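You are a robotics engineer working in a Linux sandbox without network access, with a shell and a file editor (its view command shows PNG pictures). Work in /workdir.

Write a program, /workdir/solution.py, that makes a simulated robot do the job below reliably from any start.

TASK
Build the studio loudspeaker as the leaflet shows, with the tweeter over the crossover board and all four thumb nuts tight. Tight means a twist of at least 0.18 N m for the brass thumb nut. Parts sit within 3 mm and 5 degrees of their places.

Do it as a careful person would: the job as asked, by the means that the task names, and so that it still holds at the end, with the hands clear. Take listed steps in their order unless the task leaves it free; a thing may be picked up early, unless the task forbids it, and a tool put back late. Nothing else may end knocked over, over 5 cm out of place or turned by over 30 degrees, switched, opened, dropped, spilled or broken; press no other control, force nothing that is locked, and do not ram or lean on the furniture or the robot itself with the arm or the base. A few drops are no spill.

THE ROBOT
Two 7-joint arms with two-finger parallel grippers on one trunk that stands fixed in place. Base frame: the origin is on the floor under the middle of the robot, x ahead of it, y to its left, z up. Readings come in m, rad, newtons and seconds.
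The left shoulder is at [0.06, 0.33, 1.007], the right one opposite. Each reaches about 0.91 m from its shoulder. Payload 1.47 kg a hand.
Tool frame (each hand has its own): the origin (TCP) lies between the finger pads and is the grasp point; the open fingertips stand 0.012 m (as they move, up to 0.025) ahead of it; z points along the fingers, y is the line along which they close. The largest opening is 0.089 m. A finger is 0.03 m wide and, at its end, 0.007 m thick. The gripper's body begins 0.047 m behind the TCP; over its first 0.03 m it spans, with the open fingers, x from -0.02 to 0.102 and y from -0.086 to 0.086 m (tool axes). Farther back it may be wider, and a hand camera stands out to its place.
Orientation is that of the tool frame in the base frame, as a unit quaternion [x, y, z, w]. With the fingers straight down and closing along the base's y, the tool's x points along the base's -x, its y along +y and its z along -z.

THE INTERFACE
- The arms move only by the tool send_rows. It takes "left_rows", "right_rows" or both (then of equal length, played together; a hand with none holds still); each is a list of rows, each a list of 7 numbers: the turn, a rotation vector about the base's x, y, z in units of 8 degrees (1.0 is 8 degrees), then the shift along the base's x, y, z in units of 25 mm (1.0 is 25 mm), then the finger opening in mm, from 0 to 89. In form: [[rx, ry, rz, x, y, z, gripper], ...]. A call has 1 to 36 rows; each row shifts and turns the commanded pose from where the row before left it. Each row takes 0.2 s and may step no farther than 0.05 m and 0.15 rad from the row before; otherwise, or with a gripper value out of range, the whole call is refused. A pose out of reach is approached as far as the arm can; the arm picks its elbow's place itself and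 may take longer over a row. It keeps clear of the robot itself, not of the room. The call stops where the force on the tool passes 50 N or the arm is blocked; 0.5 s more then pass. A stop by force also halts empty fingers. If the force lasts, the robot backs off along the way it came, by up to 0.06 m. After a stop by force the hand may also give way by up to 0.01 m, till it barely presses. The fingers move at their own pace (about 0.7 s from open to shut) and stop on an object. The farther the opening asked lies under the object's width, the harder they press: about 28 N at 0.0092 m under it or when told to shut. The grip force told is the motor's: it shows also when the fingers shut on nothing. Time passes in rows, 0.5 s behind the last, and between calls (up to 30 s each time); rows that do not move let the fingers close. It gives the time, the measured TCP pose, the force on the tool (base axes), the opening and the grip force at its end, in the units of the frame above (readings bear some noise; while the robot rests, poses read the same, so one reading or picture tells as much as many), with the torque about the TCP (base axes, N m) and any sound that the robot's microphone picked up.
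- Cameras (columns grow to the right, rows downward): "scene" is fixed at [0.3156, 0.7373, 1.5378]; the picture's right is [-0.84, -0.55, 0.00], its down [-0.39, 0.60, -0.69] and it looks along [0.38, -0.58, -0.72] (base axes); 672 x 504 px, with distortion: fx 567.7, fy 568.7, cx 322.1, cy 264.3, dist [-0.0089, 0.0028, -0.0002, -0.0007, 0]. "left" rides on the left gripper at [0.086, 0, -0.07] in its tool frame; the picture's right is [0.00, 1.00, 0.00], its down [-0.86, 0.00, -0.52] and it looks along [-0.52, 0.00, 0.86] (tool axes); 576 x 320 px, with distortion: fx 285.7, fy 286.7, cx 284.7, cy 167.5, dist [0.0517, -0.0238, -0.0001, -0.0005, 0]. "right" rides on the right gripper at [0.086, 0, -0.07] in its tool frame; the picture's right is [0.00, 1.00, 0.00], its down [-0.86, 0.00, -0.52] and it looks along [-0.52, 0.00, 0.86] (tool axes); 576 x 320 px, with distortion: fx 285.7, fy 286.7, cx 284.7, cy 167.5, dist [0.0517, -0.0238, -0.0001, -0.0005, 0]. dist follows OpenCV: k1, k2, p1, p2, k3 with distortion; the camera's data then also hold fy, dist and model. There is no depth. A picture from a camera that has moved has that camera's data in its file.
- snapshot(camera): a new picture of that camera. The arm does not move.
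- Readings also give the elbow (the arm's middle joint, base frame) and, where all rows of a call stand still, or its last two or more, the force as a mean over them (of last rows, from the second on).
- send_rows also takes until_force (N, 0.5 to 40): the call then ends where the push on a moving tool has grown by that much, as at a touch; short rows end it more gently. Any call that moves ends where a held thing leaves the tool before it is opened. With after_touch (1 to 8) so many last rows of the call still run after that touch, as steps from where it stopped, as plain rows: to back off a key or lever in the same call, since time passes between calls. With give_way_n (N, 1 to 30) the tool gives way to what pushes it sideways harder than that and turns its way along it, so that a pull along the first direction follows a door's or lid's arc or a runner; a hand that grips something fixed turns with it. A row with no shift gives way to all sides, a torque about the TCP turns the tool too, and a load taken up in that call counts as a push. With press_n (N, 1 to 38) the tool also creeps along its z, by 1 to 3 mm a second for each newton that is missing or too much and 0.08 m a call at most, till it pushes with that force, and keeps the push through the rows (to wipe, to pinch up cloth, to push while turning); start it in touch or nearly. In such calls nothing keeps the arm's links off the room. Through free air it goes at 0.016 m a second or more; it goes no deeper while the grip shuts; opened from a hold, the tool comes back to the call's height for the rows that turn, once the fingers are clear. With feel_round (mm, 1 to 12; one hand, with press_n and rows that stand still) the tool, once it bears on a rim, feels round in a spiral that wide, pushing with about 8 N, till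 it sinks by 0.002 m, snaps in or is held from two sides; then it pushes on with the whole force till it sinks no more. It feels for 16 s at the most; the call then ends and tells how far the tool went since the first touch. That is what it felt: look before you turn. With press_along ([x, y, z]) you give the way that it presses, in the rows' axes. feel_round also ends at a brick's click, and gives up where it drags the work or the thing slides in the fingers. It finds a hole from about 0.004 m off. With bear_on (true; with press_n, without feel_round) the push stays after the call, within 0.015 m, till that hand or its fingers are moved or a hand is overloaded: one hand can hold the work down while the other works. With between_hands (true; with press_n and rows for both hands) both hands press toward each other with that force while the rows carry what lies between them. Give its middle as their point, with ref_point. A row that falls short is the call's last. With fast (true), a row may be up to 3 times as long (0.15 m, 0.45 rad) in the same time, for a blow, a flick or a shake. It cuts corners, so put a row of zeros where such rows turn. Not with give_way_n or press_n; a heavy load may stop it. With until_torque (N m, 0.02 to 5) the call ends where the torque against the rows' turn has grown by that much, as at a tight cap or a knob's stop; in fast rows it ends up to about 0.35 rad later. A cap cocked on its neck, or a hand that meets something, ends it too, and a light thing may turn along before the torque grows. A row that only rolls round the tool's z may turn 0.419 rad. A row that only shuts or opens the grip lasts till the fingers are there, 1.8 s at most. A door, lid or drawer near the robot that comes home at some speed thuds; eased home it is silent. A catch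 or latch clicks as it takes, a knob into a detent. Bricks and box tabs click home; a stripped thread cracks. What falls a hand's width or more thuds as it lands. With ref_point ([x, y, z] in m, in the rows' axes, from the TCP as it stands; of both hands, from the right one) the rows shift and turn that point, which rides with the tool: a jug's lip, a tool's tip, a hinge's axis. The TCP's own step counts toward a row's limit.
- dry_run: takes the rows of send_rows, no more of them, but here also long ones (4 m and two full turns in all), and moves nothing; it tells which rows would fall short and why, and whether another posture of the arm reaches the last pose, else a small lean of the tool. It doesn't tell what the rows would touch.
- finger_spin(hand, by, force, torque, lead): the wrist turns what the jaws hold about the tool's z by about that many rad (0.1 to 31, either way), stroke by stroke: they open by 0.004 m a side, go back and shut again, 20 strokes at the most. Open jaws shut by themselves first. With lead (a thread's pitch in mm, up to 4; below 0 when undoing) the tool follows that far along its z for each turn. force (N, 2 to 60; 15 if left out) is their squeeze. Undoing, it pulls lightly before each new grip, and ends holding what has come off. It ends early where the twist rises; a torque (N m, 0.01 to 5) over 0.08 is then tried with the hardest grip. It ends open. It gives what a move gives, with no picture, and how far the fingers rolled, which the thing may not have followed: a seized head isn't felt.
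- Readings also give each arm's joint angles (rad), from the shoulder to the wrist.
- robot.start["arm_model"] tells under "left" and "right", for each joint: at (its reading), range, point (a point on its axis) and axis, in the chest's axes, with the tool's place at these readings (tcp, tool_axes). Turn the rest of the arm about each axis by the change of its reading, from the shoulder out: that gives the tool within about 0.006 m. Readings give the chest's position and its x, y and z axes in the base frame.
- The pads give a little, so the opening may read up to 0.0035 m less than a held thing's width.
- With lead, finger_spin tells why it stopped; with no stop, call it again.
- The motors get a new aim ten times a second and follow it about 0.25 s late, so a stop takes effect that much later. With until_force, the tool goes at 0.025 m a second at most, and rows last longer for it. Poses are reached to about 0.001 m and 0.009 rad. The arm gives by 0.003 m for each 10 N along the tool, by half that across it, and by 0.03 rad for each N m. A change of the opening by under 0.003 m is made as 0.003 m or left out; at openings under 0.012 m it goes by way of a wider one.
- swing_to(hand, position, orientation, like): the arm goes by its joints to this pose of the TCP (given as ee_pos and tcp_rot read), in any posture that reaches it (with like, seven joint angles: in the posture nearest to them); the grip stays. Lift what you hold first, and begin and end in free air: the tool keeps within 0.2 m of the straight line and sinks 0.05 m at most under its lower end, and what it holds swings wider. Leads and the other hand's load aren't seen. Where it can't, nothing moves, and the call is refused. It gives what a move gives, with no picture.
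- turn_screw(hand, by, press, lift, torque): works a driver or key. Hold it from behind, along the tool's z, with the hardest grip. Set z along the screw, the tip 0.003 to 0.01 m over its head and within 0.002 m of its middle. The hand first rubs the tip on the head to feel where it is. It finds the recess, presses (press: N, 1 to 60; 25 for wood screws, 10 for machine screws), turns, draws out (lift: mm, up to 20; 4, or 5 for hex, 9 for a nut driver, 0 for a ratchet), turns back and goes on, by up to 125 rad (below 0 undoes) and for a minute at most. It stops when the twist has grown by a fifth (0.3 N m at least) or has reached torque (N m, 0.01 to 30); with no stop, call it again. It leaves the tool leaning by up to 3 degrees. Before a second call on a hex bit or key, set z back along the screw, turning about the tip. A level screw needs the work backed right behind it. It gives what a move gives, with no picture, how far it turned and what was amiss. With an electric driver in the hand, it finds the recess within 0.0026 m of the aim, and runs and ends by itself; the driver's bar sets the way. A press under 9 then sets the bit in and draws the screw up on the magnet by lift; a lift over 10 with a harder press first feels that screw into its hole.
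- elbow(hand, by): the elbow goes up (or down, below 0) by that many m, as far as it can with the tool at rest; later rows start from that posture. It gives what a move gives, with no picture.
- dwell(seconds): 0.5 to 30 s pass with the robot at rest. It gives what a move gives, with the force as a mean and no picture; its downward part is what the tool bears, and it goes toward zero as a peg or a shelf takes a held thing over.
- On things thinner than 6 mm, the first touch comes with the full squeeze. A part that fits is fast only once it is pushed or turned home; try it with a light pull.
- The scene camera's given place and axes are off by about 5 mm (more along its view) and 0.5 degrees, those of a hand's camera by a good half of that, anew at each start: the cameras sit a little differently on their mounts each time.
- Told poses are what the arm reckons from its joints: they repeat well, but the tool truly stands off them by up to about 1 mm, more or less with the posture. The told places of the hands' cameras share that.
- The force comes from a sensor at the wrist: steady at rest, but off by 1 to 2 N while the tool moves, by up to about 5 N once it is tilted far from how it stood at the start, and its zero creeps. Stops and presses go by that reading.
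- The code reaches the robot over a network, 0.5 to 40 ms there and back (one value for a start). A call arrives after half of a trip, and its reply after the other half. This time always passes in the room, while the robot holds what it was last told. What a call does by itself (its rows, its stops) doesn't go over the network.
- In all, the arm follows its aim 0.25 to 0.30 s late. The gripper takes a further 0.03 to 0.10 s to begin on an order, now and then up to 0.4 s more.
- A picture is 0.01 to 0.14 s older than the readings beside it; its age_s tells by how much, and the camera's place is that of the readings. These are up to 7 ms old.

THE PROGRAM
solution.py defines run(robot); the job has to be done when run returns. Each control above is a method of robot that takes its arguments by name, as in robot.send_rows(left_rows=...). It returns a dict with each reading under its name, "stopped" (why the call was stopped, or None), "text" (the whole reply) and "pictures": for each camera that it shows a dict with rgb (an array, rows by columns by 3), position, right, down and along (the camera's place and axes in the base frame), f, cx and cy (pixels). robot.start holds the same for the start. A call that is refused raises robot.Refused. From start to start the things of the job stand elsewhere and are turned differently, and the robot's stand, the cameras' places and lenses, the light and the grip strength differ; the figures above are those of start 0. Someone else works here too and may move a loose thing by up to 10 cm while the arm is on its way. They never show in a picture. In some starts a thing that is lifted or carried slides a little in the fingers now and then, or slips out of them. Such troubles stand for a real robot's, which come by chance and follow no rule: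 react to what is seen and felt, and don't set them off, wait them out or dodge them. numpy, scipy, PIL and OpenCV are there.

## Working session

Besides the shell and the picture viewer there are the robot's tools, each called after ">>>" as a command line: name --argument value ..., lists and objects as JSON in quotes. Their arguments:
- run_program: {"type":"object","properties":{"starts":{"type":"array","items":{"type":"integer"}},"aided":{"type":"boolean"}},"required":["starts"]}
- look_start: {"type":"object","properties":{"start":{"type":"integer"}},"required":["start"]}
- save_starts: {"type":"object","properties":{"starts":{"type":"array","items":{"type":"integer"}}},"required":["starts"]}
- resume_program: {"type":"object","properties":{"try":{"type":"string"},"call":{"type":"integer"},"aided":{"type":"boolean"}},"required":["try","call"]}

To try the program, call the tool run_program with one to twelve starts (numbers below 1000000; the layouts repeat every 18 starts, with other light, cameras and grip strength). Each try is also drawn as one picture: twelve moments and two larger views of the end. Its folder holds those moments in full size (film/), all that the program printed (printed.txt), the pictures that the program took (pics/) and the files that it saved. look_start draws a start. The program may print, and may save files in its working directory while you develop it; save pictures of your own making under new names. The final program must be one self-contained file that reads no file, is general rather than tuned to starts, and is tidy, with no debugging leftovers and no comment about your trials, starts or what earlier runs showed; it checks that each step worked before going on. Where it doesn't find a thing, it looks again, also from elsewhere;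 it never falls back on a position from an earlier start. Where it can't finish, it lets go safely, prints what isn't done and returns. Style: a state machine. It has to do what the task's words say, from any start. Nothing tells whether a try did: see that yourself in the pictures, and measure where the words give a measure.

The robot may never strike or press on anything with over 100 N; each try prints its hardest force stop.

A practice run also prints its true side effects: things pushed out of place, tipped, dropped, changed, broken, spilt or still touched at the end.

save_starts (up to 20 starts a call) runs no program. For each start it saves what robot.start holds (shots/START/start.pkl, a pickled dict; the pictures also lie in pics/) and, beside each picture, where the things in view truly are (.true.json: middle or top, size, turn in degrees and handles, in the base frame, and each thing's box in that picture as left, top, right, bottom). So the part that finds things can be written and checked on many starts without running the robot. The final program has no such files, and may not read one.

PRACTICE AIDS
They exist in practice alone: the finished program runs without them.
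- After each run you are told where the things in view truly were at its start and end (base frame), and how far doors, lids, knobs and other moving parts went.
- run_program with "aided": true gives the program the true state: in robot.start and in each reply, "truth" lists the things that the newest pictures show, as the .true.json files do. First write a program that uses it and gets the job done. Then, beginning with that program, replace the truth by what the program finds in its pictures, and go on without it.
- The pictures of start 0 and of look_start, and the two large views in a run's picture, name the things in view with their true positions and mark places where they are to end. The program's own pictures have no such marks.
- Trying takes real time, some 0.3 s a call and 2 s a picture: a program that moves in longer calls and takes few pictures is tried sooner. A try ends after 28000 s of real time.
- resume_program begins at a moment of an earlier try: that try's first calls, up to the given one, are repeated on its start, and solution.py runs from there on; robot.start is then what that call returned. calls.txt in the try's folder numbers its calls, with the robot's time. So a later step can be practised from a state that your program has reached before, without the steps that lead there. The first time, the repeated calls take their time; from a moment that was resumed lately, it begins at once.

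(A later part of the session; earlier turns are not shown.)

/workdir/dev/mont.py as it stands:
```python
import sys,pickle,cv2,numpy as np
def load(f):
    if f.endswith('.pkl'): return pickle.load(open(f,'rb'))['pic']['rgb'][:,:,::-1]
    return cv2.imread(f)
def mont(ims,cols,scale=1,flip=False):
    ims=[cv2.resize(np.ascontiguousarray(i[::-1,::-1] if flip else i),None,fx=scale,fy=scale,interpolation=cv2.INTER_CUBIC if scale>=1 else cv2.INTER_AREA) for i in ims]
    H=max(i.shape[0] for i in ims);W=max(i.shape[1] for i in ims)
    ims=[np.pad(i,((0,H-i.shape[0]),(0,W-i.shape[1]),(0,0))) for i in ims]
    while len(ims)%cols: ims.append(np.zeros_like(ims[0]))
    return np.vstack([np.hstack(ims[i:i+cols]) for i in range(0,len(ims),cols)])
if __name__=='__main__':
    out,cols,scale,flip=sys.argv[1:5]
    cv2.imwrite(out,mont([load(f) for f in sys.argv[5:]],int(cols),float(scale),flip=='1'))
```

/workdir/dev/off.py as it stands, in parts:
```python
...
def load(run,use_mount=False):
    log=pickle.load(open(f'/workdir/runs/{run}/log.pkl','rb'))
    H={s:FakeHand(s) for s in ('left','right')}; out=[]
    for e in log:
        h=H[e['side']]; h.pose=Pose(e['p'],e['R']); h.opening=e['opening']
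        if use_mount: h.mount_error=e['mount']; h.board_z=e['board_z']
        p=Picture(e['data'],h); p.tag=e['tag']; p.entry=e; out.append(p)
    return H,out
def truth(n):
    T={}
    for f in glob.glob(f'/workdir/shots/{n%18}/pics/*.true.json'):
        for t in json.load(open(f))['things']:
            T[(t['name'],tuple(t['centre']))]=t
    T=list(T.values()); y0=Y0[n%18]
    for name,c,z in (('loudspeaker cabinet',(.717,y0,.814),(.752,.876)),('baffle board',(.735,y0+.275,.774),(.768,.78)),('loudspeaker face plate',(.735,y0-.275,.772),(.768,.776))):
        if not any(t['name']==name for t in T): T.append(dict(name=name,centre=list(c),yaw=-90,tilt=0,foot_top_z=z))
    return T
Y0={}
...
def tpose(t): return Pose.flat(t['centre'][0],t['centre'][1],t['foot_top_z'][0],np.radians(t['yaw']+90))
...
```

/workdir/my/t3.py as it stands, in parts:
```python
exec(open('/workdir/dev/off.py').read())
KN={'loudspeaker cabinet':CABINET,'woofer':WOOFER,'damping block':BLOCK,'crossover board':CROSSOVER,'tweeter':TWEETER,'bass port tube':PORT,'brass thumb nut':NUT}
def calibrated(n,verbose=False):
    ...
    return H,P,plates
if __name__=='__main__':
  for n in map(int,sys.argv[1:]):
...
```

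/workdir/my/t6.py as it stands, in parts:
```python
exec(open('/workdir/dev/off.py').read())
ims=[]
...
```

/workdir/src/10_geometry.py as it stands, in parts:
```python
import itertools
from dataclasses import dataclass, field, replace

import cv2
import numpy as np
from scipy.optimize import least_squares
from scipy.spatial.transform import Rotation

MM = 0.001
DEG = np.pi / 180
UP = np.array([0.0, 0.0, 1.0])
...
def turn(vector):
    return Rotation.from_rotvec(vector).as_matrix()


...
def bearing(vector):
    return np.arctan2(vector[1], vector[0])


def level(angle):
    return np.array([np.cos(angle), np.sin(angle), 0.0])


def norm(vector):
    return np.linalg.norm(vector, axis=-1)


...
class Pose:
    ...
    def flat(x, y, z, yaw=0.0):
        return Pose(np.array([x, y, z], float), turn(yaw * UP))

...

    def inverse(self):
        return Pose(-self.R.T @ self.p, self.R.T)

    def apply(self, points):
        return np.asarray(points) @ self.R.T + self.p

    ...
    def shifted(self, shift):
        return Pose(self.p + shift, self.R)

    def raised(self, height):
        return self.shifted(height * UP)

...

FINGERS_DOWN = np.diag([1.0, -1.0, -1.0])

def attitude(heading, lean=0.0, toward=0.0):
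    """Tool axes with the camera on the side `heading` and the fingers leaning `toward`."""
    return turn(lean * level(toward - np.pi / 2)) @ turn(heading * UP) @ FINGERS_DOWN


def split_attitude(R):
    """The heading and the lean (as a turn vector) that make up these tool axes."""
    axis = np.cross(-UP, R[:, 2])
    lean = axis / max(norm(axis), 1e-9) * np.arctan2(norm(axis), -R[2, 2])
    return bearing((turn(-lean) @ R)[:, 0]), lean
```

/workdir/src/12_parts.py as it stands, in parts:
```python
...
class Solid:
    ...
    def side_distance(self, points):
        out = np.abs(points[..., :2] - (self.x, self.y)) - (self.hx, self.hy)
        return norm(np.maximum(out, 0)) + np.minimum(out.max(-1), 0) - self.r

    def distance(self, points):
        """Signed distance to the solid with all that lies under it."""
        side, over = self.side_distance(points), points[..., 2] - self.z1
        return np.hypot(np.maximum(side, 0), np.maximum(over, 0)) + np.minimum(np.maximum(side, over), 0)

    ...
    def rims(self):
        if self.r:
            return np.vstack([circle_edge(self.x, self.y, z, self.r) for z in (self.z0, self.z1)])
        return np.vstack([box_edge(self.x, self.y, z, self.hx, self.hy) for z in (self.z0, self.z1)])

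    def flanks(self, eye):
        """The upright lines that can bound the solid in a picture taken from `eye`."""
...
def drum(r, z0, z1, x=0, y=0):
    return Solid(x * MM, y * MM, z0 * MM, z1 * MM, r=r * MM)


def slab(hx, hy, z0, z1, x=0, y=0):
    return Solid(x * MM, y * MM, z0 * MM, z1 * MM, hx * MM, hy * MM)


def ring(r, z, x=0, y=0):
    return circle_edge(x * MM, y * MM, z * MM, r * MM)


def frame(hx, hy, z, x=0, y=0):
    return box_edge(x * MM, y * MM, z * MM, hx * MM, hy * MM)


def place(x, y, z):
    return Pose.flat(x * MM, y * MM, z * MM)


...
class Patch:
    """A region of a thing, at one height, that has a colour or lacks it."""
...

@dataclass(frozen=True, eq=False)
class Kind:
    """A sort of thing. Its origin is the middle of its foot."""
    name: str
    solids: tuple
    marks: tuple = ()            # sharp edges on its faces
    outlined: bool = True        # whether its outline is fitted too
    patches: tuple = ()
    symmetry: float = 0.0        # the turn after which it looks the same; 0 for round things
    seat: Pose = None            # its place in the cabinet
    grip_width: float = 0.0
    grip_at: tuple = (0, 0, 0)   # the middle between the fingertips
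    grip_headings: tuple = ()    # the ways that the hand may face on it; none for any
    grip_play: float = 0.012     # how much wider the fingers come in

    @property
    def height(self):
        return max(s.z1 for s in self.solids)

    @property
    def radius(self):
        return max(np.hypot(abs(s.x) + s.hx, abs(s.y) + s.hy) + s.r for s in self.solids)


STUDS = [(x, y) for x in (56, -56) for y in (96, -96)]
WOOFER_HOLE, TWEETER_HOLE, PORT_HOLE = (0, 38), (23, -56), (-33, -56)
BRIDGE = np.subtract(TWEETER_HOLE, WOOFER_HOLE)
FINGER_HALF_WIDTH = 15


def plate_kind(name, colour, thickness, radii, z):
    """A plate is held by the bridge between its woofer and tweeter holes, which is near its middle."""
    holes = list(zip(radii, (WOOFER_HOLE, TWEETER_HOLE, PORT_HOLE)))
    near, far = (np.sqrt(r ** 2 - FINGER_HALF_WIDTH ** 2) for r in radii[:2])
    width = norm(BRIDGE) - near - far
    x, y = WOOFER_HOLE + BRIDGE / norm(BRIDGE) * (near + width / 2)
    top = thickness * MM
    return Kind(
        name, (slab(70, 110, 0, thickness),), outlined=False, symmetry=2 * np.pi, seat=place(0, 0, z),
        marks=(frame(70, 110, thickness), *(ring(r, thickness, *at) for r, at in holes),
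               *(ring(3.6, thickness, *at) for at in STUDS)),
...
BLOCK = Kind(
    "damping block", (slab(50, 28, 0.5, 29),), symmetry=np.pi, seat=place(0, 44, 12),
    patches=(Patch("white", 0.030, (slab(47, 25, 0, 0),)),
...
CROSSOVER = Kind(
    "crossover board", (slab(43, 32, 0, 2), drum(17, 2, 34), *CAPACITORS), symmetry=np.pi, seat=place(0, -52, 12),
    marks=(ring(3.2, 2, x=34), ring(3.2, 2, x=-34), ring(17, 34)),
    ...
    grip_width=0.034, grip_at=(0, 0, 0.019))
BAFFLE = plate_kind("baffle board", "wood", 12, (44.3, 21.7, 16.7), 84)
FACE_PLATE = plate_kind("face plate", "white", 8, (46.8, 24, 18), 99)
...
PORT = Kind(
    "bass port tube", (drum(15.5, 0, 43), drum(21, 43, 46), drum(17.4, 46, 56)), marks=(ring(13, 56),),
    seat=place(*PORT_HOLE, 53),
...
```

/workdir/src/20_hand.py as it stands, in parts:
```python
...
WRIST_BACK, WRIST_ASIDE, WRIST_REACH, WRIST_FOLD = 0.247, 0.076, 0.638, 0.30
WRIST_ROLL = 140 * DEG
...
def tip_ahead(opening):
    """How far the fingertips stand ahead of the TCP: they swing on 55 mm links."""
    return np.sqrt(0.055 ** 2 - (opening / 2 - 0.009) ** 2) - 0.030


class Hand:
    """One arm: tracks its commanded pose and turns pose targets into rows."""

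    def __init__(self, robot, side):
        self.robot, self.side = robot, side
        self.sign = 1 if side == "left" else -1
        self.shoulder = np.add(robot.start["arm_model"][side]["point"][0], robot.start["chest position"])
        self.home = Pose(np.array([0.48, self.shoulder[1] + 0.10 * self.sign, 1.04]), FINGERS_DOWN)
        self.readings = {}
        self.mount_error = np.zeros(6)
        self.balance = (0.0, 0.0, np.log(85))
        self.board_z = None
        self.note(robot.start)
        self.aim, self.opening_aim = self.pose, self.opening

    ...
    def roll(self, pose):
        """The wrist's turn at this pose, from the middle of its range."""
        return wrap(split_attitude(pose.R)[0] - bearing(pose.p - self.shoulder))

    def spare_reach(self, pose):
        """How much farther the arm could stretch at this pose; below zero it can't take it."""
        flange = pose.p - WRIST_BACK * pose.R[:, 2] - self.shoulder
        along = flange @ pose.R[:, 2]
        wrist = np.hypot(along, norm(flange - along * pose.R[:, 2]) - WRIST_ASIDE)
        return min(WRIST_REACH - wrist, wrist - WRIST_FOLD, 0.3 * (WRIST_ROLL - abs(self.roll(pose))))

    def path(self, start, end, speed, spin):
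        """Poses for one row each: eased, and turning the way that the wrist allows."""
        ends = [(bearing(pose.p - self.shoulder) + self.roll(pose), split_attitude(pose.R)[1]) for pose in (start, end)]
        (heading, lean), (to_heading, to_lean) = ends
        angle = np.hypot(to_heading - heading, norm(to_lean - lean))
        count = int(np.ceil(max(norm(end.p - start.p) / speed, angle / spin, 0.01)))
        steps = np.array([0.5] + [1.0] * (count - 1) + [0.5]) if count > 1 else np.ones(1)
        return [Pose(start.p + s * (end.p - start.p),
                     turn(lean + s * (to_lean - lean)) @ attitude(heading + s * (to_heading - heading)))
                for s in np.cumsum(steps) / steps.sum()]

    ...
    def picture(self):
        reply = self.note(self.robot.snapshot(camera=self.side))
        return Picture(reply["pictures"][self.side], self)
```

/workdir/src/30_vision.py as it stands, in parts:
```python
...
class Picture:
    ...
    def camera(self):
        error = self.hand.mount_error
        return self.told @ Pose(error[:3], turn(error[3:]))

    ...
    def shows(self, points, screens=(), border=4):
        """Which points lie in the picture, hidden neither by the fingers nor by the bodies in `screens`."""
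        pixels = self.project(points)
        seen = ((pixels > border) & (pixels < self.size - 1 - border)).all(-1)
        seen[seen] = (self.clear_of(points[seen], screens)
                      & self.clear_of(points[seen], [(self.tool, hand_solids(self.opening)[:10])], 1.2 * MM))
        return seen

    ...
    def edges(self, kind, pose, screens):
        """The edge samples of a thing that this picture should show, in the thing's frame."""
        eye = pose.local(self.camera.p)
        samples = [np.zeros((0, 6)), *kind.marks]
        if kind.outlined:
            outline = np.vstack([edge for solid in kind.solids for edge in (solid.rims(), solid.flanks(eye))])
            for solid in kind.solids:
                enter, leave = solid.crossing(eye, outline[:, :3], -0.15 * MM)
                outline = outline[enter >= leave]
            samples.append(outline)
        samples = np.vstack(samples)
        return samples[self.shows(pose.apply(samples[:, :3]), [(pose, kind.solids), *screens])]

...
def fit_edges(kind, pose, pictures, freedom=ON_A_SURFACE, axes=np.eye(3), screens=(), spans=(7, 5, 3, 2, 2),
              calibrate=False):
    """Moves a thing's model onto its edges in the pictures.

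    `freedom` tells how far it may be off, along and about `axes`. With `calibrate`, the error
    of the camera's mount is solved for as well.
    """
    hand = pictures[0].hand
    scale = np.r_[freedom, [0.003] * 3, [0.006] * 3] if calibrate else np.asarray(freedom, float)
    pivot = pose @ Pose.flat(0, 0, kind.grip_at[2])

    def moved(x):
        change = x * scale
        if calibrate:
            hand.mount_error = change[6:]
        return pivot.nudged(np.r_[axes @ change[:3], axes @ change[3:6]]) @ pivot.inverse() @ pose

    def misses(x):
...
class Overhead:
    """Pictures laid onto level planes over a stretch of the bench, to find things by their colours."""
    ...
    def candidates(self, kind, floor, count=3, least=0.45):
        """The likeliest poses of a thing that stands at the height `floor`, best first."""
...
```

View /workdir/my/a.png

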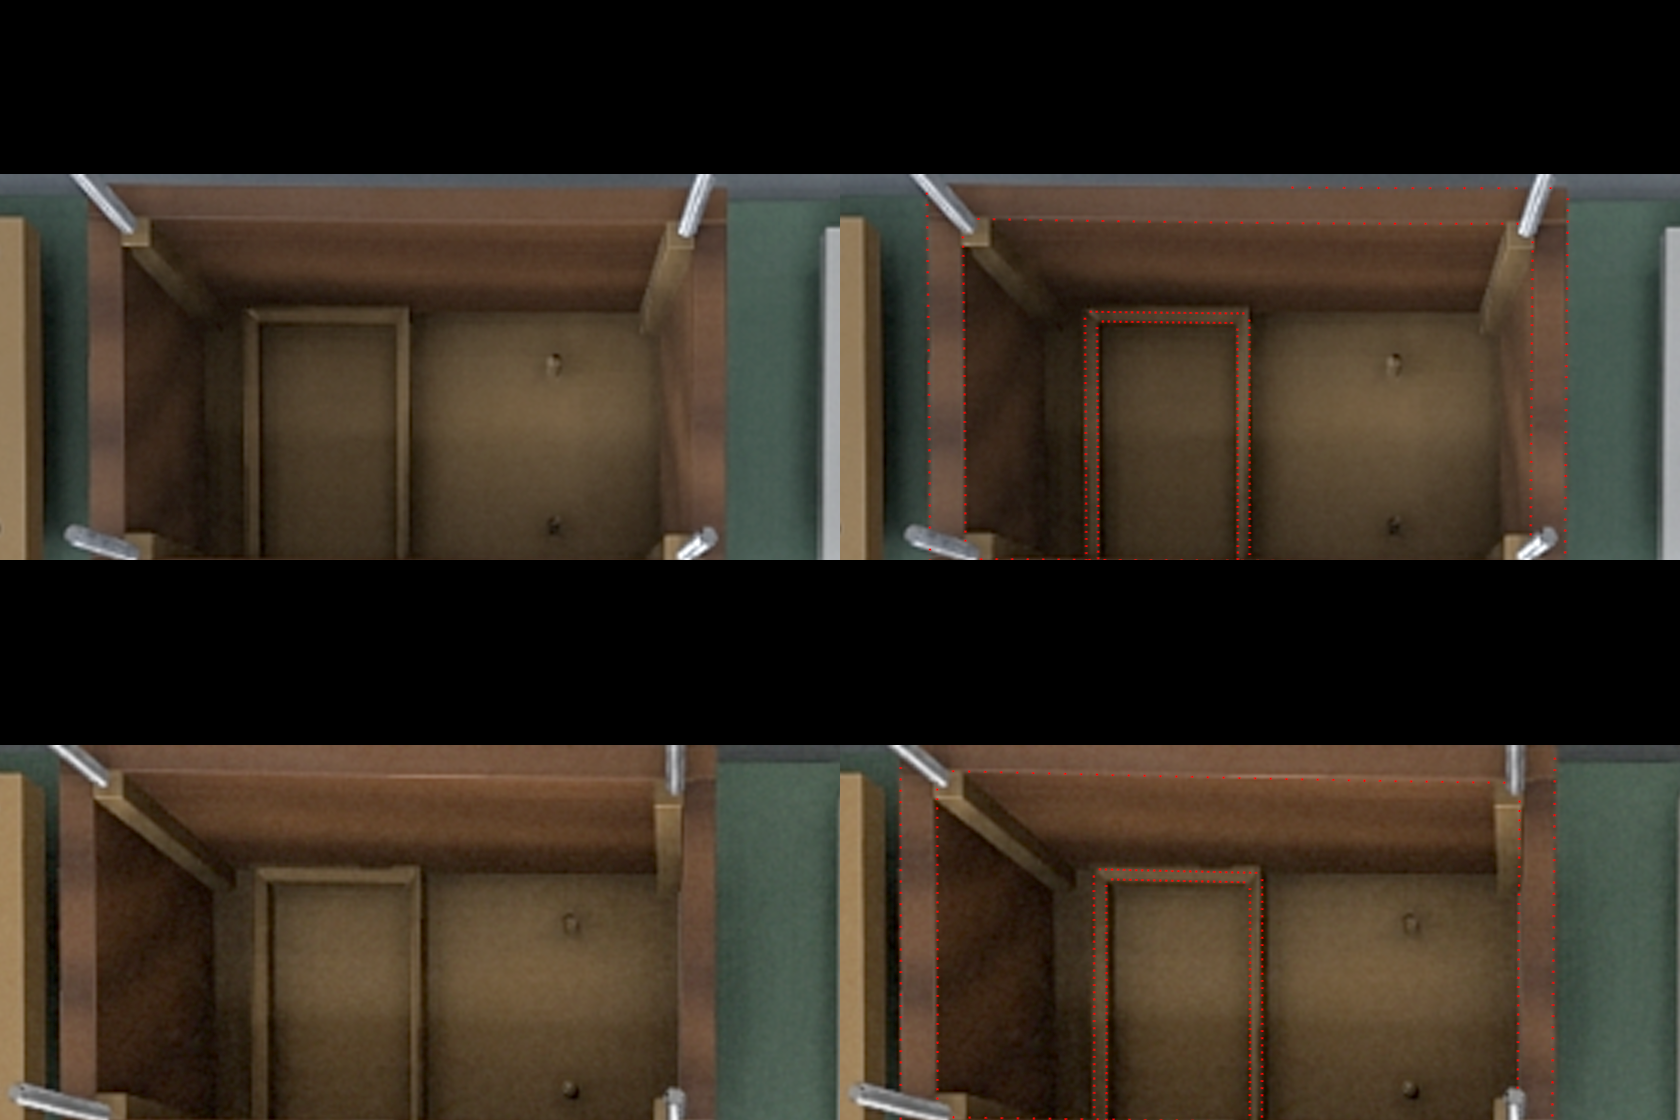

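```bash
cd /workdir && python3 - <<'EOF'
s=open('src/12_parts.py').read()
a=s.index("@dataclass(frozen=True, eq=False)\nclass Kind:")
s=s[:a]+'''@dataclass(frozen=True, eq=False)
class Kind:
    """A sort of thing. Its origin is the middle of its foot."""
    name: str
    solids: tuple
    marks: tuple = ()            # sharp edges on its faces
    outline: tuple = None        # the solids whose outline is fitted too, if not all of them
    patches: tuple = ()
    symmetry: float = 0.0        # the turn after which it looks the same; 0 for round things
    rests: tuple = (UPRIGHT,)    # the ways in which it can lie on a level surface
    seat: Pose = None            # its place in the cabinet
    entry: float = 0.0           # how far over its place it can first touch
    grip_width: float = 0.0
    grip_at: tuple = (0, 0, 0)   # the middle between the fingertips
    grip_headings: tuple = ()    # the ways that the hand may face on it; none for any
    grip_play: float = 0.016     # how much wider the fingers come in

    @property
    def height(self):
        return max(s.z1 for s in self.solids)

    @property
    def radius(self):
        return max(np.hypot(abs(s.x) + s.hx, abs(s.y) + s.hy) + s.r for s in self.solids)

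    @property
    def middle(self):
        """The point on its axis at the height of the fingers' pads."""
        return UP * (self.grip_at[2] + PAD_DEPTH)


STUDS = [(x, y) for x in (56, -56) for y in (96, -96)]
WOOFER_HOLE, TWEETER_HOLE, PORT_HOLE = (0, 38), (23, -56), (-33, -56)
BRIDGE = np.subtract(TWEETER_HOLE, WOOFER_HOLE)
FINGER_HALF_WIDTH, PAD_DEPTH = 15, 5 * MM


def plate_kind(name, colour, thickness, radii, z):
    """A plate is held by the bridge between its woofer and tweeter holes, which is near its middle."""
    holes = list(zip(radii, (WOOFER_HOLE, TWEETER_HOLE, PORT_HOLE)))
    near, far = (np.sqrt(r ** 2 - FINGER_HALF_WIDTH ** 2) for r in radii[:2])
    width = norm(BRIDGE) - near - far
    x, y = WOOFER_HOLE + BRIDGE / norm(BRIDGE) * (near + width / 2)
    top = thickness * MM
    return Kind(
        name, (slab(70, 110, 0, thickness),), outline=(), symmetry=2 * np.pi,
        marks=(frame(70, 110, thickness), *(ring(r, thickness, *at) for r, at in holes),
               *(ring(3.6, thickness, *at) for at in STUDS)),
        patches=(Patch(colour, top, (slab(67, 107, 0, 0),), tuple(drum(r + 3, 0, 0, *at) for r, at in holes)),
                 Patch(colour, top, tuple(drum(r - 5, 0, 0, *at) for r, at in holes[:1]), present=False),
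                 Patch(colour, top, tuple(drum(r - 8, 0, 0, *at) for r, at in holes[1:]), present=False),
                 Patch(colour, top, (slab(82, 122, 0, 0),), (slab(75, 115, 0, 0),), present=False)),
        seat=place(0, 0, z), entry=(124 - z) * MM,
        grip_width=width * MM, grip_at=(x * MM, y * MM, -4 * MM), grip_play=0.006,
        grip_headings=(bearing(BRIDGE) + np.pi / 2, bearing(BRIDGE) - np.pi / 2))


def band(colour, z, inner, outer, present=True):
    return Patch(colour, z * MM, (drum(outer, 0, 0),), (drum(inner, 0, 0),) if inner else (), present)


KIT_BOARD = Kind(
    "kit board", marks=(frame(175, 450, 0),), outline=(), symmetry=np.pi,
    solids=(slab(175, 450, -12, 0), drum(11, 0, 14, -92, 110), drum(39, 0, 9, -90, 340),
            slab(60, 100, 0, 16, 80, 275), slab(60, 100, 0, 16, 80, -275)),
    patches=(Patch("board", 0, (slab(170, 445, 0, 0),), (slab(200, 395, 0, 0, x=190),)),
             Patch("board", 0, (slab(195, 470, 0, 0),), (slab(180, 455, 0, 0),), present=False)))
TABLE = slab(2000, 2000, -40, -12)
STUD_SOLIDS = tuple(drum(3, 84, 124, *at) for at in STUDS)
CABINET = Kind(
    "cabinet", symmetry=np.pi, rests=(UPRIGHT, Pose.flat(0, 0, 0, np.pi)), outline=STUD_SOLIDS,
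    solids=(slab(70, 110, 0, 12), *(slab(6, 110, 0, 84, x=x) for x in (-64, 64)),
            *(slab(70, 6, 0, 84, y=y) for y in (-104, 104)), *STUD_SOLIDS,
            *(slab(5, 5, 0, 83, x, y) for x in (-53, 53) for y in (-93, 93))),
    marks=(frame(70, 110, 84), frame(58, 98, 84), frame(55, 34.5, 18, y=44), frame(51, 29.5, 18, y=44)),
    patches=(Patch("wood", 0.084, (slab(68, 108, 0, 0),), (slab(50, 90, 0, 0),)),
             Patch("wood", 0.084, (slab(82, 122, 0, 0),), (slab(72, 112, 0, 0),), present=False)),
    grip_width=0.012, grip_at=(-0.064, 0, 0.058), grip_headings=(np.pi / 2, -np.pi / 2), grip_play=0.02)
BLOCK = Kind(
    "damping block", (slab(50, 28, 0.5, 29),), symmetry=np.pi, seat=place(0, 44, 12), entry=0.007,
    patches=(Patch("white", 0.030, (slab(47, 25, 0, 0),)),
             Patch("white", 0.030, (slab(62, 40, 0, 0),), (slab(53, 31, 0, 0),), present=False)),
    grip_width=0.056, grip_at=(0, 0, 0.021), grip_headings=(0, np.pi))
CAPACITORS = tuple(slab(19.5, 4.5, 2, 11, y=y) for y in (-24.5, 24.5))
CROSSOVER = Kind(
    "crossover board", (slab(43, 32, 0, 2), drum(17, 2, 34), *CAPACITORS), symmetry=np.pi,
    seat=place(0, -52, 12), entry=0.012,
    marks=(ring(3.2, 2, x=34), ring(3.2, 2, x=-34), ring(17, 34)),
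    patches=(Patch("circuit", 0.002, tuple(slab(8, 28, 0, 0, x=x) for x in (-32, 32))),
             Patch("brass", 0.010, CAPACITORS), band("dark", 34, 0, 13)),
    grip_width=0.034, grip_at=(0, 0, 0.019))
BAFFLE = plate_kind("baffle board", "wood", 12, (44.3, 21.7, 16.7), 84)
FACE_PLATE = plate_kind("face plate", "white", 8, (46.8, 24, 18), 99)
WOOFER = Kind(
    "woofer", (drum(30, 0, 14), drum(43.5, 31, 40), drum(52, 40, 43), drum(10, 30, 55), drum(4, 55, 64)),
    marks=(ring(36, 42),), seat=place(*WOOFER_HOLE, 56), entry=0.040,
    patches=(band("brass", 40, 22, 33), band("dark", 43, 39, 50)),
    grip_width=0.020, grip_at=(0, 0, 0.044))
TWEETER = Kind(
    "tweeter", (drum(20, 0, 20), drum(28, 20, 23), drum(22.5, 23, 35)), seat=place(*TWEETER_HOLE, 76), entry=0.020,
    patches=(band("dark", 32, 13, 24), band("dark", 29, 0, 6, False), band("dark", 25, 35, 41, False)),
    grip_width=0.045, grip_at=(0, 0, 0.026))
PORT = Kind(
    "bass port tube", (drum(15.5, 0, 43), drum(21, 43, 46), drum(17.4, 46, 56)), marks=(ring(13, 56),),
    seat=place(*PORT_HOLE, 53), entry=0.043,
    patches=(band("slate", 56, 13.5, 17), band("black", 56, 0, 11), band("black", 46, 26, 32, False)),
    grip_width=0.035, grip_at=(0, 0, 0.0485))
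ON_ITS_SIDE = Pose(np.array([-12, 0, 12.7]) * MM, turn((0, np.pi / 2, 0)))
UPSIDE_DOWN = Pose(18 * MM * UP, turn((0, np.pi, 0)))
NUT = Kind(
    "thumb nut", (drum(7.5, 0, 6), drum(12.7, 6, 18)), marks=(ring(3.3, 18), ring(3.3, 0)),
    rests=(UPRIGHT, UPSIDE_DOWN, *(Pose.flat(0, 0, 0, yaw * DEG) @ ON_ITS_SIDE for yaw in range(0, 360, 30))),
    patches=(band("brass", 15, 4, 10), band("brass", 15, 19, 23, False)),
    entry=0.017, grip_width=0.0255, grip_at=(0, 0, 0.007))
NUT_SEATS = [place(*at, 107) for at in STUDS]
LEAFLET_ORDER = (BLOCK, CROSSOVER, BAFFLE, WOOFER, TWEETER, PORT, FACE_PLATE, NUT, NUT, NUT, NUT)


@dataclass(eq=False)
class Thing:
    kind: Kind
    pose: Pose = None            # None while it is not known where it lies
    seat: Pose = None            # where it sits in the cabinet, once it does

    @property
    def middle(self):
        return self.pose.apply(self.kind.middle)

    def body(self):
        """A pose with upright solids that hold the thing."""
        if self.pose.tilt < 20 * DEG:
            return self.pose, self.kind.solids
        size = max(self.kind.radius, self.kind.height / 2) / MM
        return Pose.flat(*self.pose.apply(UP * self.kind.height / 2)), (drum(1.2 * size, -size, size),)


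def hand_solids(opening):
    """The gripper with its camera as boxes in the tool frame, the fingers first."""
    half, tip = opening / 2 / MM, tip_ahead(opening) / MM
    steps = [(10, 7, 5, 0), (15, 7, 17, 5), (15, 12, 40, 17), (12, 18, 50, 40), (12, 32, 64, 50), (10, 41, 85, 64)]
    fingers = [slab(hx, thick / 2, tip - back, tip - front, y=side * (half + thick / 2))
               for hx, thick, back, front in steps for side in (-1, 1)]
    return (*fingers, slab(20, 46, -77, -47), slab(38, 56, -150, -77),
            slab(16, 18, -90, -52, x=86), slab(25, 25, -145, -95, x=-45))
'''
open('src/12_parts.py','w').write(s)
s=open('src/10_geometry.py').read()
s=s.replace("FINGERS_DOWN = np.diag","UPRIGHT = Pose.flat(0, 0, 0)\nFINGERS_DOWN = np.diag")
s=s.replace("import itertools\nfrom dataclasses import dataclass, field, replace\n","from dataclasses import dataclass, replace\nfrom enum import Enum, auto\nfrom functools import lru_cache\n")
s=s.replace("from scipy.optimize import least_squares\n","")
s=s.replace('''    def inverse(self):''','''    def inverse(self):''')
open('src/10_geometry.py','w').write(s)
s=open('src/30_vision.py').read()
s=s.replace('''        if kind.outlined:
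            outline = np.vstack([edge for solid in kind.solids for edge in (solid.rims(), solid.flanks(eye))])
            for solid in kind.solids:
''','''        outlined = kind.solids if kind.outline is None else kind.outline
        if outlined:
            outline = np.vstack([edge for solid in outlined for edge in (solid.rims(), solid.flanks(eye))])
            for solid in outlined:
''')
s=s.replace("pivot = pose @ Pose.flat(0, 0, kind.grip_at[2])","pivot = pose @ UPRIGHT.shifted(kind.middle)")
open('src/30_vision.py','w').write(s)
s=open('src/20_hand.py').read()
s=s.replace("        self.board_z = None\n","")
a=s.index("    def spare_reach"); b=s.index("    def path(")
s=s[:a]+'''    def wrist(self, pose):
        """Where the wrist's joints meet at this pose."""
        flange = pose.p - WRIST_BACK * pose.R[:, 2]
        outward = flange - self.shoulder
        outward -= (outward @ pose.R[:, 2]) * pose.R[:, 2]
        return flange - WRIST_ASIDE * outward / norm(outward)

    def spare_reach(self, pose):
        """How much farther the arm could stretch at this pose; below zero it can't take it."""
        stretch = norm(self.wrist(pose) - self.shoulder)
        return min(WRIST_REACH - stretch, stretch - WRIST_FOLD, 0.1 * (WRIST_ROLL - abs(self.roll(pose))))

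    def hull(self, pose, opening):
        """The gripper, the wrist and the forearm as balls: their middles and radii."""
        skin, wrist = pose.apply(hand_skin(round(opening, 3))), self.wrist(pose)
        inward = (self.shoulder - wrist) / norm(self.shoulder - wrist)
        arm = [pose.p - back * pose.R[:, 2] for back in (0.17, 0.21, 0.25)] + [wrist + d * inward for d in (0, 0.06, 0.12)]
        return np.vstack([skin, arm]), np.r_[np.zeros(len(skin)), [0.045] * 3, [0.06] * 3]

'''+s[b:]
s=s.replace('''class Hand:''','''@lru_cache
def hand_skin(opening):
    return np.vstack([solid.skin(8 * MM if solid.z1 > -0.07 else 14 * MM) for solid in hand_solids(opening)])


class Hand:''')
open('src/20_hand.py','w').write(s)
EOF
cat > src/40_bench.py <<'EOF'


# ------------------------------------------------------- what lies on the bench

ENOUGH_ROOM = 12 * MM
LEAST_CONFIDENCE = 0.42      # colour score times edge quality, for a thing to count as found
PLATE_RISER = 16 * MM


class Bench:
    """Where each thing of the kit lies, as far as it is known."""

    def __init__(self):
        self.board, self.cabinet = Thing(KIT_BOARD), Thing(CABINET)
        self.parts = [Thing(kind) for kind in LEAFLET_ORDER]

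    def part(self, kind):
        return next(part for part in self.parts if part.kind is kind)

    @property
    def loose(self):
        return [part for part in self.parts if not part.seat]

    @property
    def missing(self):
        return [thing for thing in (self.cabinet, *self.loose) if not thing.pose]

    def seats(self, kind):
        """The free places of this sort of part, in the cabinet's frame."""
        taken = [part.seat for part in self.parts]
        return [seat for seat in (NUT_SEATS if kind is NUT else [kind.seat]) if seat not in taken]

    def put_cabinet(self, pose):
        self.cabinet.pose = pose
        for part in self.parts:
            if part.seat:
                part.pose = pose @ part.seat

    def supposing(self, cabinet_pose, without=()):
        """A copy with the cabinet elsewhere and some parts out of the way."""
        other = Bench()
        other.board = self.board
        other.parts = [replace(part, pose=None if part in without else part.pose) for part in self.parts]
        other.put_cabinet(cabinet_pose)
        return other

    def things(self, *ignore):
        return [thing for thing in (self.cabinet, *self.parts) if thing.pose and thing not in ignore]

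    def bodies(self, *ignore):
        return [(self.board.pose, (TABLE, *KIT_BOARD.solids)), *(thing.body() for thing in self.things(*ignore))]

    def room(self, points, radii, *ignore):
        """How far these balls keep from everything, up to what is enough."""
        least = ENOUGH_ROOM
        for pose, solids in self.bodies(*ignore):
            low = points[:, 2] - radii < pose.p[2] + max(solid.z1 for solid in solids) + least
            if low.any():
                local = pose.local(points[low])
                least = min(least, *((solid.distance(local) - radii[low]).min() for solid in solids))
        return least

    def floor(self, point):
        """The height of the board, or of the table beside it, under a point."""
        on_board = KIT_BOARD.solids[0].side_distance(self.board.pose.local(point)) < 0
        return self.board.pose.p[2] + (0 if on_board else TABLE.z1)

    def stand(self, kind, point):
        """The height at which a thing's foot rests here."""
        return self.floor(point) + (PLATE_RISER if kind in (BAFFLE, FACE_PLATE) else 0)

    @property
    def safe_height(self):
        """A height over everything on the bench."""
        return self.board.pose.p[2] + CABINET.height + 0.016

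    def sightings(self, thing, pictures, centre, reach):
        """The places where the pictures show a thing of this sort that is not accounted for, best first."""
        kind, others = thing.kind, self.things(thing)
        screens = [other.body() for other in others if other is self.cabinet]
        overhead = Overhead(pictures, centre, reach, np.clip(kind.radius / 16, 2 * MM, 5 * MM), screens)
        found = []
        for score, guess in overhead.candidates(kind, self.stand(kind, self.board.pose.p), 8 if kind is NUT else 3):
            if any(solid.side_distance(pose.local(guess.p)) < 0
                   for pose, solids in (other.body() for other in others) for solid in solids):
                continue
            top = guess.p + kind.patches[0].z * UP
            views = sorted((picture for picture in pictures if picture.shows(top[None], border=-20)[0]),
                           key=lambda picture: norm((picture.camera.p - top)[:2]))[:3] or pictures[:3]
            sight = top - views[0].camera.p
            guess = guess.shifted(sight / sight[2] * (self.stand(kind, guess.p) - guess.p[2]))
            fit = max((fit_edges(kind, guess @ rest, views, screens=[other.body() for other in others])
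                       for rest in kind.rests), key=lambda fit: fit.quality)
            trace("  sighting", kind.name, fit.pose.p, round(fit.pose.tilt / DEG), round(score, 2), round(fit.quality, 2))  #D
            if score * fit.quality > LEAST_CONFIDENCE:
                found.append((score * fit.quality, fit.pose))
        return [pose for _, pose in sorted(found, key=lambda entry: -entry[0])]

    def search(self, pictures):
        """Looks for all missing things, the big ones first."""
        for kind in sorted({thing.kind for thing in self.missing}, key=lambda kind: -kind.radius):
            lost = [thing for thing in self.missing if thing.kind is kind]
            poses = self.sightings(lost[0], pictures, self.board.pose.p + (0.025, 0, 0), (0.24, 0.55))
            for thing, pose in zip(lost, poses):
                thing.pose = pose
EOF
cat > src/50_plan.py <<'EOF'


# ------------------------------------------------------------------ planning

HEADINGS = np.arange(0, 360, 15) * DEG
LEANS = [0, 8, 16, 24, 32, 40, 48, 58]
TUMBLE_LEANS = [58, -32]      # a right angle apart; at both the hand keeps off the board
LEAST_ROOM, GOOD_ROOM = 1.5 * MM, 5 * MM
RELEASE_PLAY = 7 * MM


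@dataclass
class Move:
    """One hand takes a thing and brings it somewhere."""
    hand: Hand
    thing: Thing
    grasp: Pose                  # the tool in the thing's frame
    target: Pose
    room: float
    seat: Pose = None            # set if the target is a place in the cabinet
    route: tuple = ()            # the poses that the cabinet is slid through


def grasps(thing, lean):
    """Tool poses in the thing's frame, with the fingers closing level and leaning by `lean`."""
    kind, pose = thing.kind, thing.pose
    under_pad = max(PAD_DEPTH * np.cos(lean) + 10 * MM * abs(np.sin(lean)), 15 * MM * abs(np.sin(lean)))
    if pose.tilt < 20 * DEG:
        pad = pose.apply(kind.grip_at) + UP * (under_pad - (3 * MM if kind is NUT and lean else 0))
        headings = pose.yaw + np.array(kind.grip_headings or HEADINGS)
    else:
        on_side = pose.tilt < 135 * DEG
        pad = thing.middle + 2 * MM * pose.R[:, 2]
        pad[2] = max(pad[2], thing.middle[2] - (kind.radius if on_side else 6 * MM) + under_pad + 2.5 * MM)
        headings = bearing(pose.R[:, 2]) + np.array([0, np.pi]) if on_side else HEADINGS
    for heading in headings:
        R = attitude(heading, lean, heading)
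        yield pose.inverse() @ Pose(pad - (tip_ahead(kind.grip_width) - PAD_DEPTH) * R[:, 2], R)


def lifted(bench, thing, grasp, pose):
    """The tool's pose over `pose` at which the thing and the fingers pass over everything."""
    tool = pose @ grasp
    lowest = min(tool.apply(hand_skin(thing.kind.grip_width))[:, 2].min(),
                 *(pose.apply(solid.rims()[:, :3])[:, 2].min() for solid in thing.kind.solids))
    return tool.raised(max(bench.safe_height - lowest, 0.02))


def room_at(bench, hand, thing, grasp, pose, play):
    """The least of the arm's spare reach and the hand's clearance, holding a thing at this pose."""
    tool = pose @ grasp
    reach = hand.spare_reach(tool)
    if reach > 0:
        reach = min(reach, hand.spare_reach(lifted(bench, thing, grasp, pose)))
    if reach < 0:
        return reach
    clear = bench.room(*hand.hull(tool, thing.kind.grip_width + play), thing)
    return min(reach + LEAST_ROOM, clear) - 0.5 * MM * hand.roll(tool) ** 2 * (clear > GOOD_ROOM)


def best_move(bench, hands, thing, targets, leans):
    """The roomiest way to bring a thing to one of the targets, with as little lean as will do."""
    best = None
    for lean in leans:
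        picks = [(room_at(bench, hand, thing, grasp, thing.pose, thing.kind.grip_play), hand, grasp)
                 for hand in hands for grasp in grasps(thing, lean * DEG)]
        for pick_room, hand, grasp in sorted(picks, key=lambda pick: -pick[0])[:12]:
            if pick_room <= (best.room if best else LEAST_ROOM):
                break
            for target in targets(grasp):
                room = min(pick_room, room_at(bench, hand, thing, grasp, target, RELEASE_PLAY))
                if room > (best.room if best else LEAST_ROOM):
                    best = Move(hand, thing, grasp, target, room)
            if best and not thing.kind.symmetry:
                break
        if best and best.room > GOOD_ROOM - lean * 0.2 * MM:
            break
    return best


def turned(kind, pose):
    """All the poses in which a thing fills the same place."""
    yaws = np.arange(0, 6, kind.symmetry) if kind.symmetry else HEADINGS
    return [pose @ Pose.flat(0, 0, 0, yaw) for yaw in yaws]


def plan_fitting(bench, hands, thing):
    """A move straight into the cabinet."""
    if thing.pose.tilt > 20 * DEG:
        return None
    for seat in bench.seats(thing.kind):
        targets = turned(thing.kind, bench.cabinet.pose @ seat)
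        move = best_move(bench, hands, thing, lambda grasp: targets, [0] if thing.kind is NUT else LEANS[:4])
        if move:
            return replace(move, seat=seat)
    return None


def plan_setting_down(bench, hands, thing, spot, tumble):
    """A move to a spot on the board. With `tumble`, the thing is tipped a right angle toward upright."""
    def targets(grasp):
        tool = thing.pose @ grasp
        heading, lean = split_attitude(tool.R)
        lean = lean @ level(heading - np.pi / 2)
        if tumble:
            lean -= np.sign(lean) * np.pi / 2
        for heading in HEADINGS:
            R = attitude(heading, lean, heading) @ grasp.R.T
            rest = min(thing.kind.rests, key=lambda rest: abs(rest.R[2, 2] - R[2, 2]))
            if not tumble or R[2, 2] > thing.pose.R[2, 2] + 0.5:
                yield Pose(spot + UP * rest.apply(thing.kind.middle)[2] - R @ thing.kind.middle, R)

    return best_move(bench, hands, thing, targets, TUMBLE_LEANS if tumble else LEANS)


def free_spots(bench, thing, keep_clear=()):
    """Spots on the board with room for a thing, the roomiest and nearest first."""
    board = bench.board.pose
    grid = np.stack(np.meshgrid(np.arange(-0.155, 0.03, 0.015), np.arange(-0.42, 0.43, 0.015), [0.0]), -1).reshape(-1, 3)
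    spots = board.apply(grid)
    room = np.minimum(-3 * KIT_BOARD.solids[0].side_distance(grid) - 2 * thing.kind.radius, 0.06 + thing.kind.radius)
    for pose, solids in [(board, KIT_BOARD.solids[1:]), *bench.bodies(thing)[1:], *keep_clear]:
        for solid in solids:
            room = np.minimum(room, solid.side_distance(pose.local(spots)) - 0.25 * solid.z1)
    room -= thing.kind.radius
    merit = room - 0.05 * norm(spots - thing.middle) - 0.05 * np.abs(spots[:, 1])
    chosen = []
    for index in np.argsort(-merit):
        if room[index] > 5 * MM and all(norm(spots[index] - spot) > 0.04 for spot in chosen):
            chosen.append(spots[index])
    return chosen


def plan_relay(bench, hands, thing):
    """A move that brings a part nearer to where it can be fitted: within a hand's reach, and upright."""
    for tumble in (True, False) if thing.pose.tilt > 20 * DEG else (False,):
        for spot in free_spots(bench, thing):
            move = plan_setting_down(bench, hands, thing, spot, tumble)
            if move and can_go_on(bench, hands, thing, move.target):
                return move
    return None


def can_go_on(bench, hands, thing, pose):
    there, thing.pose = thing.pose, pose
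    if pose.tilt < 20 * DEG:
        move = plan_fitting(bench, hands, thing) if is_due(bench, thing) else can_pick(bench, hands, thing, [0])
    else:
        move = plan_setting_down(bench, hands, thing, np.r_[thing.middle[:2], bench.floor(thing.middle)], True)
    thing.pose = there
    return bool(move)


def is_due(bench, thing):
    return thing.kind is bench.loose[0].kind


def can_pick(bench, hands, thing, leans=LEANS):
    return any(room_at(bench, hand, thing, grasp, thing.pose, thing.kind.grip_play) > LEAST_ROOM
               for lean in leans for grasp in grasps(thing, lean * DEG) for hand in hands)


def plan_parking(bench, hands, thing, keep_clear):
    for spot in free_spots(bench, thing, keep_clear):
        move = plan_setting_down(bench, hands, thing, spot, False)
        if move:
            return move
    return None


def stud_reach(hands, cabinet_pose):
    """The spare reach at the worst of the studs, for the hand that is better placed there."""
    over = [cabinet_pose.apply(seat.p) + 0.055 * UP for seat in NUT_SEATS]
    return min(max(hand.spare_reach(Pose(point, FINGERS_DOWN)) for hand in hands) for point in over)


def sweep(route):
    """The cabinet's poses, closely spaced, along a route."""
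    return [Pose(a.p + share * (b.p - a.p), b.R) for a, b in zip(route, route[1:])
            for share in np.linspace(0, 1, 2 + int(norm(b.p - a.p) / 0.015))]


def gap(body, poses):
    """How near the cabinet comes to a body while it passes through these poses."""
    pose, solids = body
    rim = pose.apply(np.vstack([solid.rims()[::2, :3] for solid in solids]))
    return min(CABINET.solids[0].side_distance(at.local(rim)).min() for at in poses)


def plan_slide(bench, hands):
    """Finds where the cabinet should stand, so that every stud and every loose part can be reached.

    Returns the route there and the parts that lie in the way, or None if it stands well as it is.
    """
    start, board = bench.cabinet.pose, bench.board.pose
    fixed = [(board, KIT_BOARD.solids[1:]), *(bench.part(kind).body() for kind in (BAFFLE, FACE_PLATE))]
    movable = [part for part in bench.loose if part.kind not in (BAFFLE, FACE_PLATE)]
    far = [part for part in movable if part.middle[0] > start.p[0]]

    def serves(pose, without=()):
        then = bench.supposing(pose, without)
        return all(can_pick(then, hands, then.parts[bench.parts.index(part)]) for part in far)

    if stud_reach(hands, start) > 0 and serves(start):
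        return None
    options = []
    for x in np.arange(-0.095, 0.06, 0.008):
        for y in np.arange(-0.16, 0.161, 0.008):
            end = Pose.flat(*board.apply((x, y, 0))[:2], start.p[2], start.yaw)
            reach = stud_reach(hands, end)
            if reach < 4 * MM or min(gap(body, [end]) for body in fixed) < 5 * MM:
                continue
            here = board.local(start.p)
            for aside in (y, here[1], np.clip(y, -0.035, 0.035)):
                route = [start, *(Pose(np.r_[board.apply((u, aside, 0))[:2], start.p[2]], start.R) for u in (here[0], x)), end]
                poses = sweep(route)
                if min(gap(body, poses) for body in fixed) > min(5 * MM, *(gap(body, [start]) for body in fixed)) - 1e-6:
                    in_way = [part for part in movable if part not in far and
                              (gap(part.body(), poses) < 6 * MM or gap(part.body(), [end]) < 18 * MM)]
                    cost = 0.03 * len(in_way) + 0.3 * norm(end.p - start.p) - min(reach, 0.02)
                    options.append((cost, route, in_way))
                    break
    options.sort(key=lambda option: option[0])
    for _, route, in_way in options:
        if serves(route[-1], in_way):
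            return route, in_way
    if options and stud_reach(hands, start) <= 0:
        return options[0][1:]
    return None
EOF
cat > dev/trace.py <<'EOF'
np.set_printoptions(precision=4, suppress=True, linewidth=170)
def trace(*a): print(*a)
EOF
sed -i 's#^src=.*#src="".join(open(f).read() for f in sorted(glob.glob("/workdir/src/*.py"))+["/workdir/dev/trace.py"])#' dev/off.py
cat > my/t7.py <<'EOF'
exec(open('/workdir/dev/off.py').read())
class FR:
    def __init__(s,n): s.start=pickle.load(open(f'/workdir/shots/{n}/start.pkl','rb'))
KN={'baffle board':BAFFLE,'loudspeaker face plate':FACE_PLATE,'woofer':WOOFER,'damping block':BLOCK,'crossover board':CROSSOVER,'tweeter':TWEETER,'bass port tube':PORT,'brass thumb nut':NUT}
def true_bench(n):
    b=Bench(); b.board.pose=Pose.flat(.655,Y0[n],.752); b.cabinet.pose=Pose.flat(.717,Y0[n],.752)
    T=truth(n)
    if n==2: T.append(dict(name='brass thumb nut',centre=[.76,-.175,.76],foot_top_z=[.752,.77],yaw=0,tilt=0))
    if n==17: T.append(dict(name='brass thumb nut',centre=[.815,.062,.76],foot_top_z=[.752,.77],yaw=0,tilt=0))
    for t in T:
        if t['name'] in KN:
            th=next(p for p in b.parts if p.kind is KN[t['name']] and not p.pose); th.pose=tpose(t)
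            if t['tilt']>135: th.pose=th.pose@UPSIDE_DOWN
            elif t['tilt']>45: th.pose=Pose.flat(*th.pose.p,np.radians(10))@ON_ITS_SIDE
    return b
def desc(m):
    a=split_attitude((m.thing.pose@m.grasp).R); c=split_attitude((m.target@m.grasp).R)
    return f'{m.thing.kind.name[:5]}:{m.hand.side[0]} h{a[0]/DEG:.0f}/{norm(a[1])/DEG:.0f}>h{c[0]/DEG:.0f}/{norm(c[1])/DEG:.0f} r{m.room*1e3:.0f}'+('' if m.seat else f' to({m.target.p[0]:.2f},{m.target.p[1]:.2f},t{m.target.tilt/DEG:.0f})')
def simulate(b,hands):
    out=[]; t0=time.time()
    for _ in range(40):
        if not b.loose: break
        s=plan_slide(b,hands) if not b.part(BLOCK).seat else None
        if s:
            route,way=s
            if way:
                m=plan_parking(b,hands,way[0],[(p,(slab(70,110,0,84),)) for p in sweep(route)])
                if not m: out.append('NO PARK '+way[0].kind.name); break
                out.append('park '+desc(m)); m.thing.pose=m.target
            else:
                b.put_cabinet(route[-1]); out.append(f'slide {route[-1].p[0]:.3f},{route[-1].p[1]-b.board.pose.p[1]:+.3f} reach {stud_reach(hands,route[-1])*1e3:.0f}')
            continue
        awkward=[p for p in b.loose if p.kind not in (BAFFLE,FACE_PLATE) and (p.pose.tilt>.3 or p.middle[0]>b.cabinet.pose.p[0]+.07)]
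        m=None
        if awkward: m=plan_relay(b,hands,awkward[0])
        else:
            due=[p for p in b.loose if is_due(b,p)]
            m=next(filter(None,(plan_fitting(b,hands,p) for p in due)),None) or next(filter(None,(plan_relay(b,hands,p) for p in due)),None)
        if not m: out.append('STUCK '+(awkward or b.loose)[0].kind.name); break
        out.append(('' if m.seat else 'relay ')+desc(m)); m.thing.pose=m.target; m.thing.seat=m.seat
    return out,time.time()-t0
if __name__=='__main__':
  for n in map(int,sys.argv[1:]):
    r=FR(n); hands=[Hand(r,s) for s in('left','right')]; b=true_bench(n)
    out,t=simulate(b,hands)
    print(n,f'y0={Y0[n]} {t:.0f}s',' | '.join(out),flush=True)
EOF
python3 my/t7.py 0 1 2 > my/o1.txt 2>&1 & python3 my/t7.py 6 7 8 > my/o2.txt 2>&1; wait; cat my/o1.txt my/o2.txt
```

```text
0 y0=0.12 4s park dampi:r h93/0>h-0/0 r11 to(0.59,-0.27,t0) | slide 0.616,-0.048 reach 11 | STUCK damping block
1 y0=0.12 11s park bass :r h49/8>h15/8 r12 to(0.60,-0.21,t0) | park thumb:l h-11/0>h-15/0 r7 to(0.50,0.24,t0) | park thumb:r h41/0>h30/0 r7 to(0.62,-0.09,t0) | park thumb:l h-32/0>h-45/0 r7 to(0.50,-0.16,t0) | slide 0.600,-0.040 reach 21 | STUCK damping block
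2 y0=-0.03 108s park cross:l h3/0>h-0/0 r11 to(0.54,0.18,t0) | park thumb:r h42/0>h0/0 r7 to(0.52,-0.36,t0) | slide 0.616,-0.016 reach 22 | STUCK thumb nut
6 y0=0.02 5s slide 0.632,-0.024 reach 23 | relay thumb:l h-30/40>h0/40 r3 to(0.59,-0.20,t180) | relay thumb:l h0/58>h15/32 r3 to(0.51,0.20,t90) | relay thumb:r h15/58>h135/32 r3 to(0.56,-0.20,t0) | STUCK damping block
7 y0=0.07 5s park thumb:r h119/0>h0/0 r7 to(0.57,-0.30,t0) | slide 0.624,-0.016 reach 11 | relay bass :l h-10/24>h-45/24 r12 to(0.62,-0.12,t0) | STUCK damping block
8 y0=0.07 11s park bass :l h-12/0>h-0/0 r12 to(0.60,0.25,t0) | slide 0.640,-0.048 reach 9 | STUCK thumb nut
```

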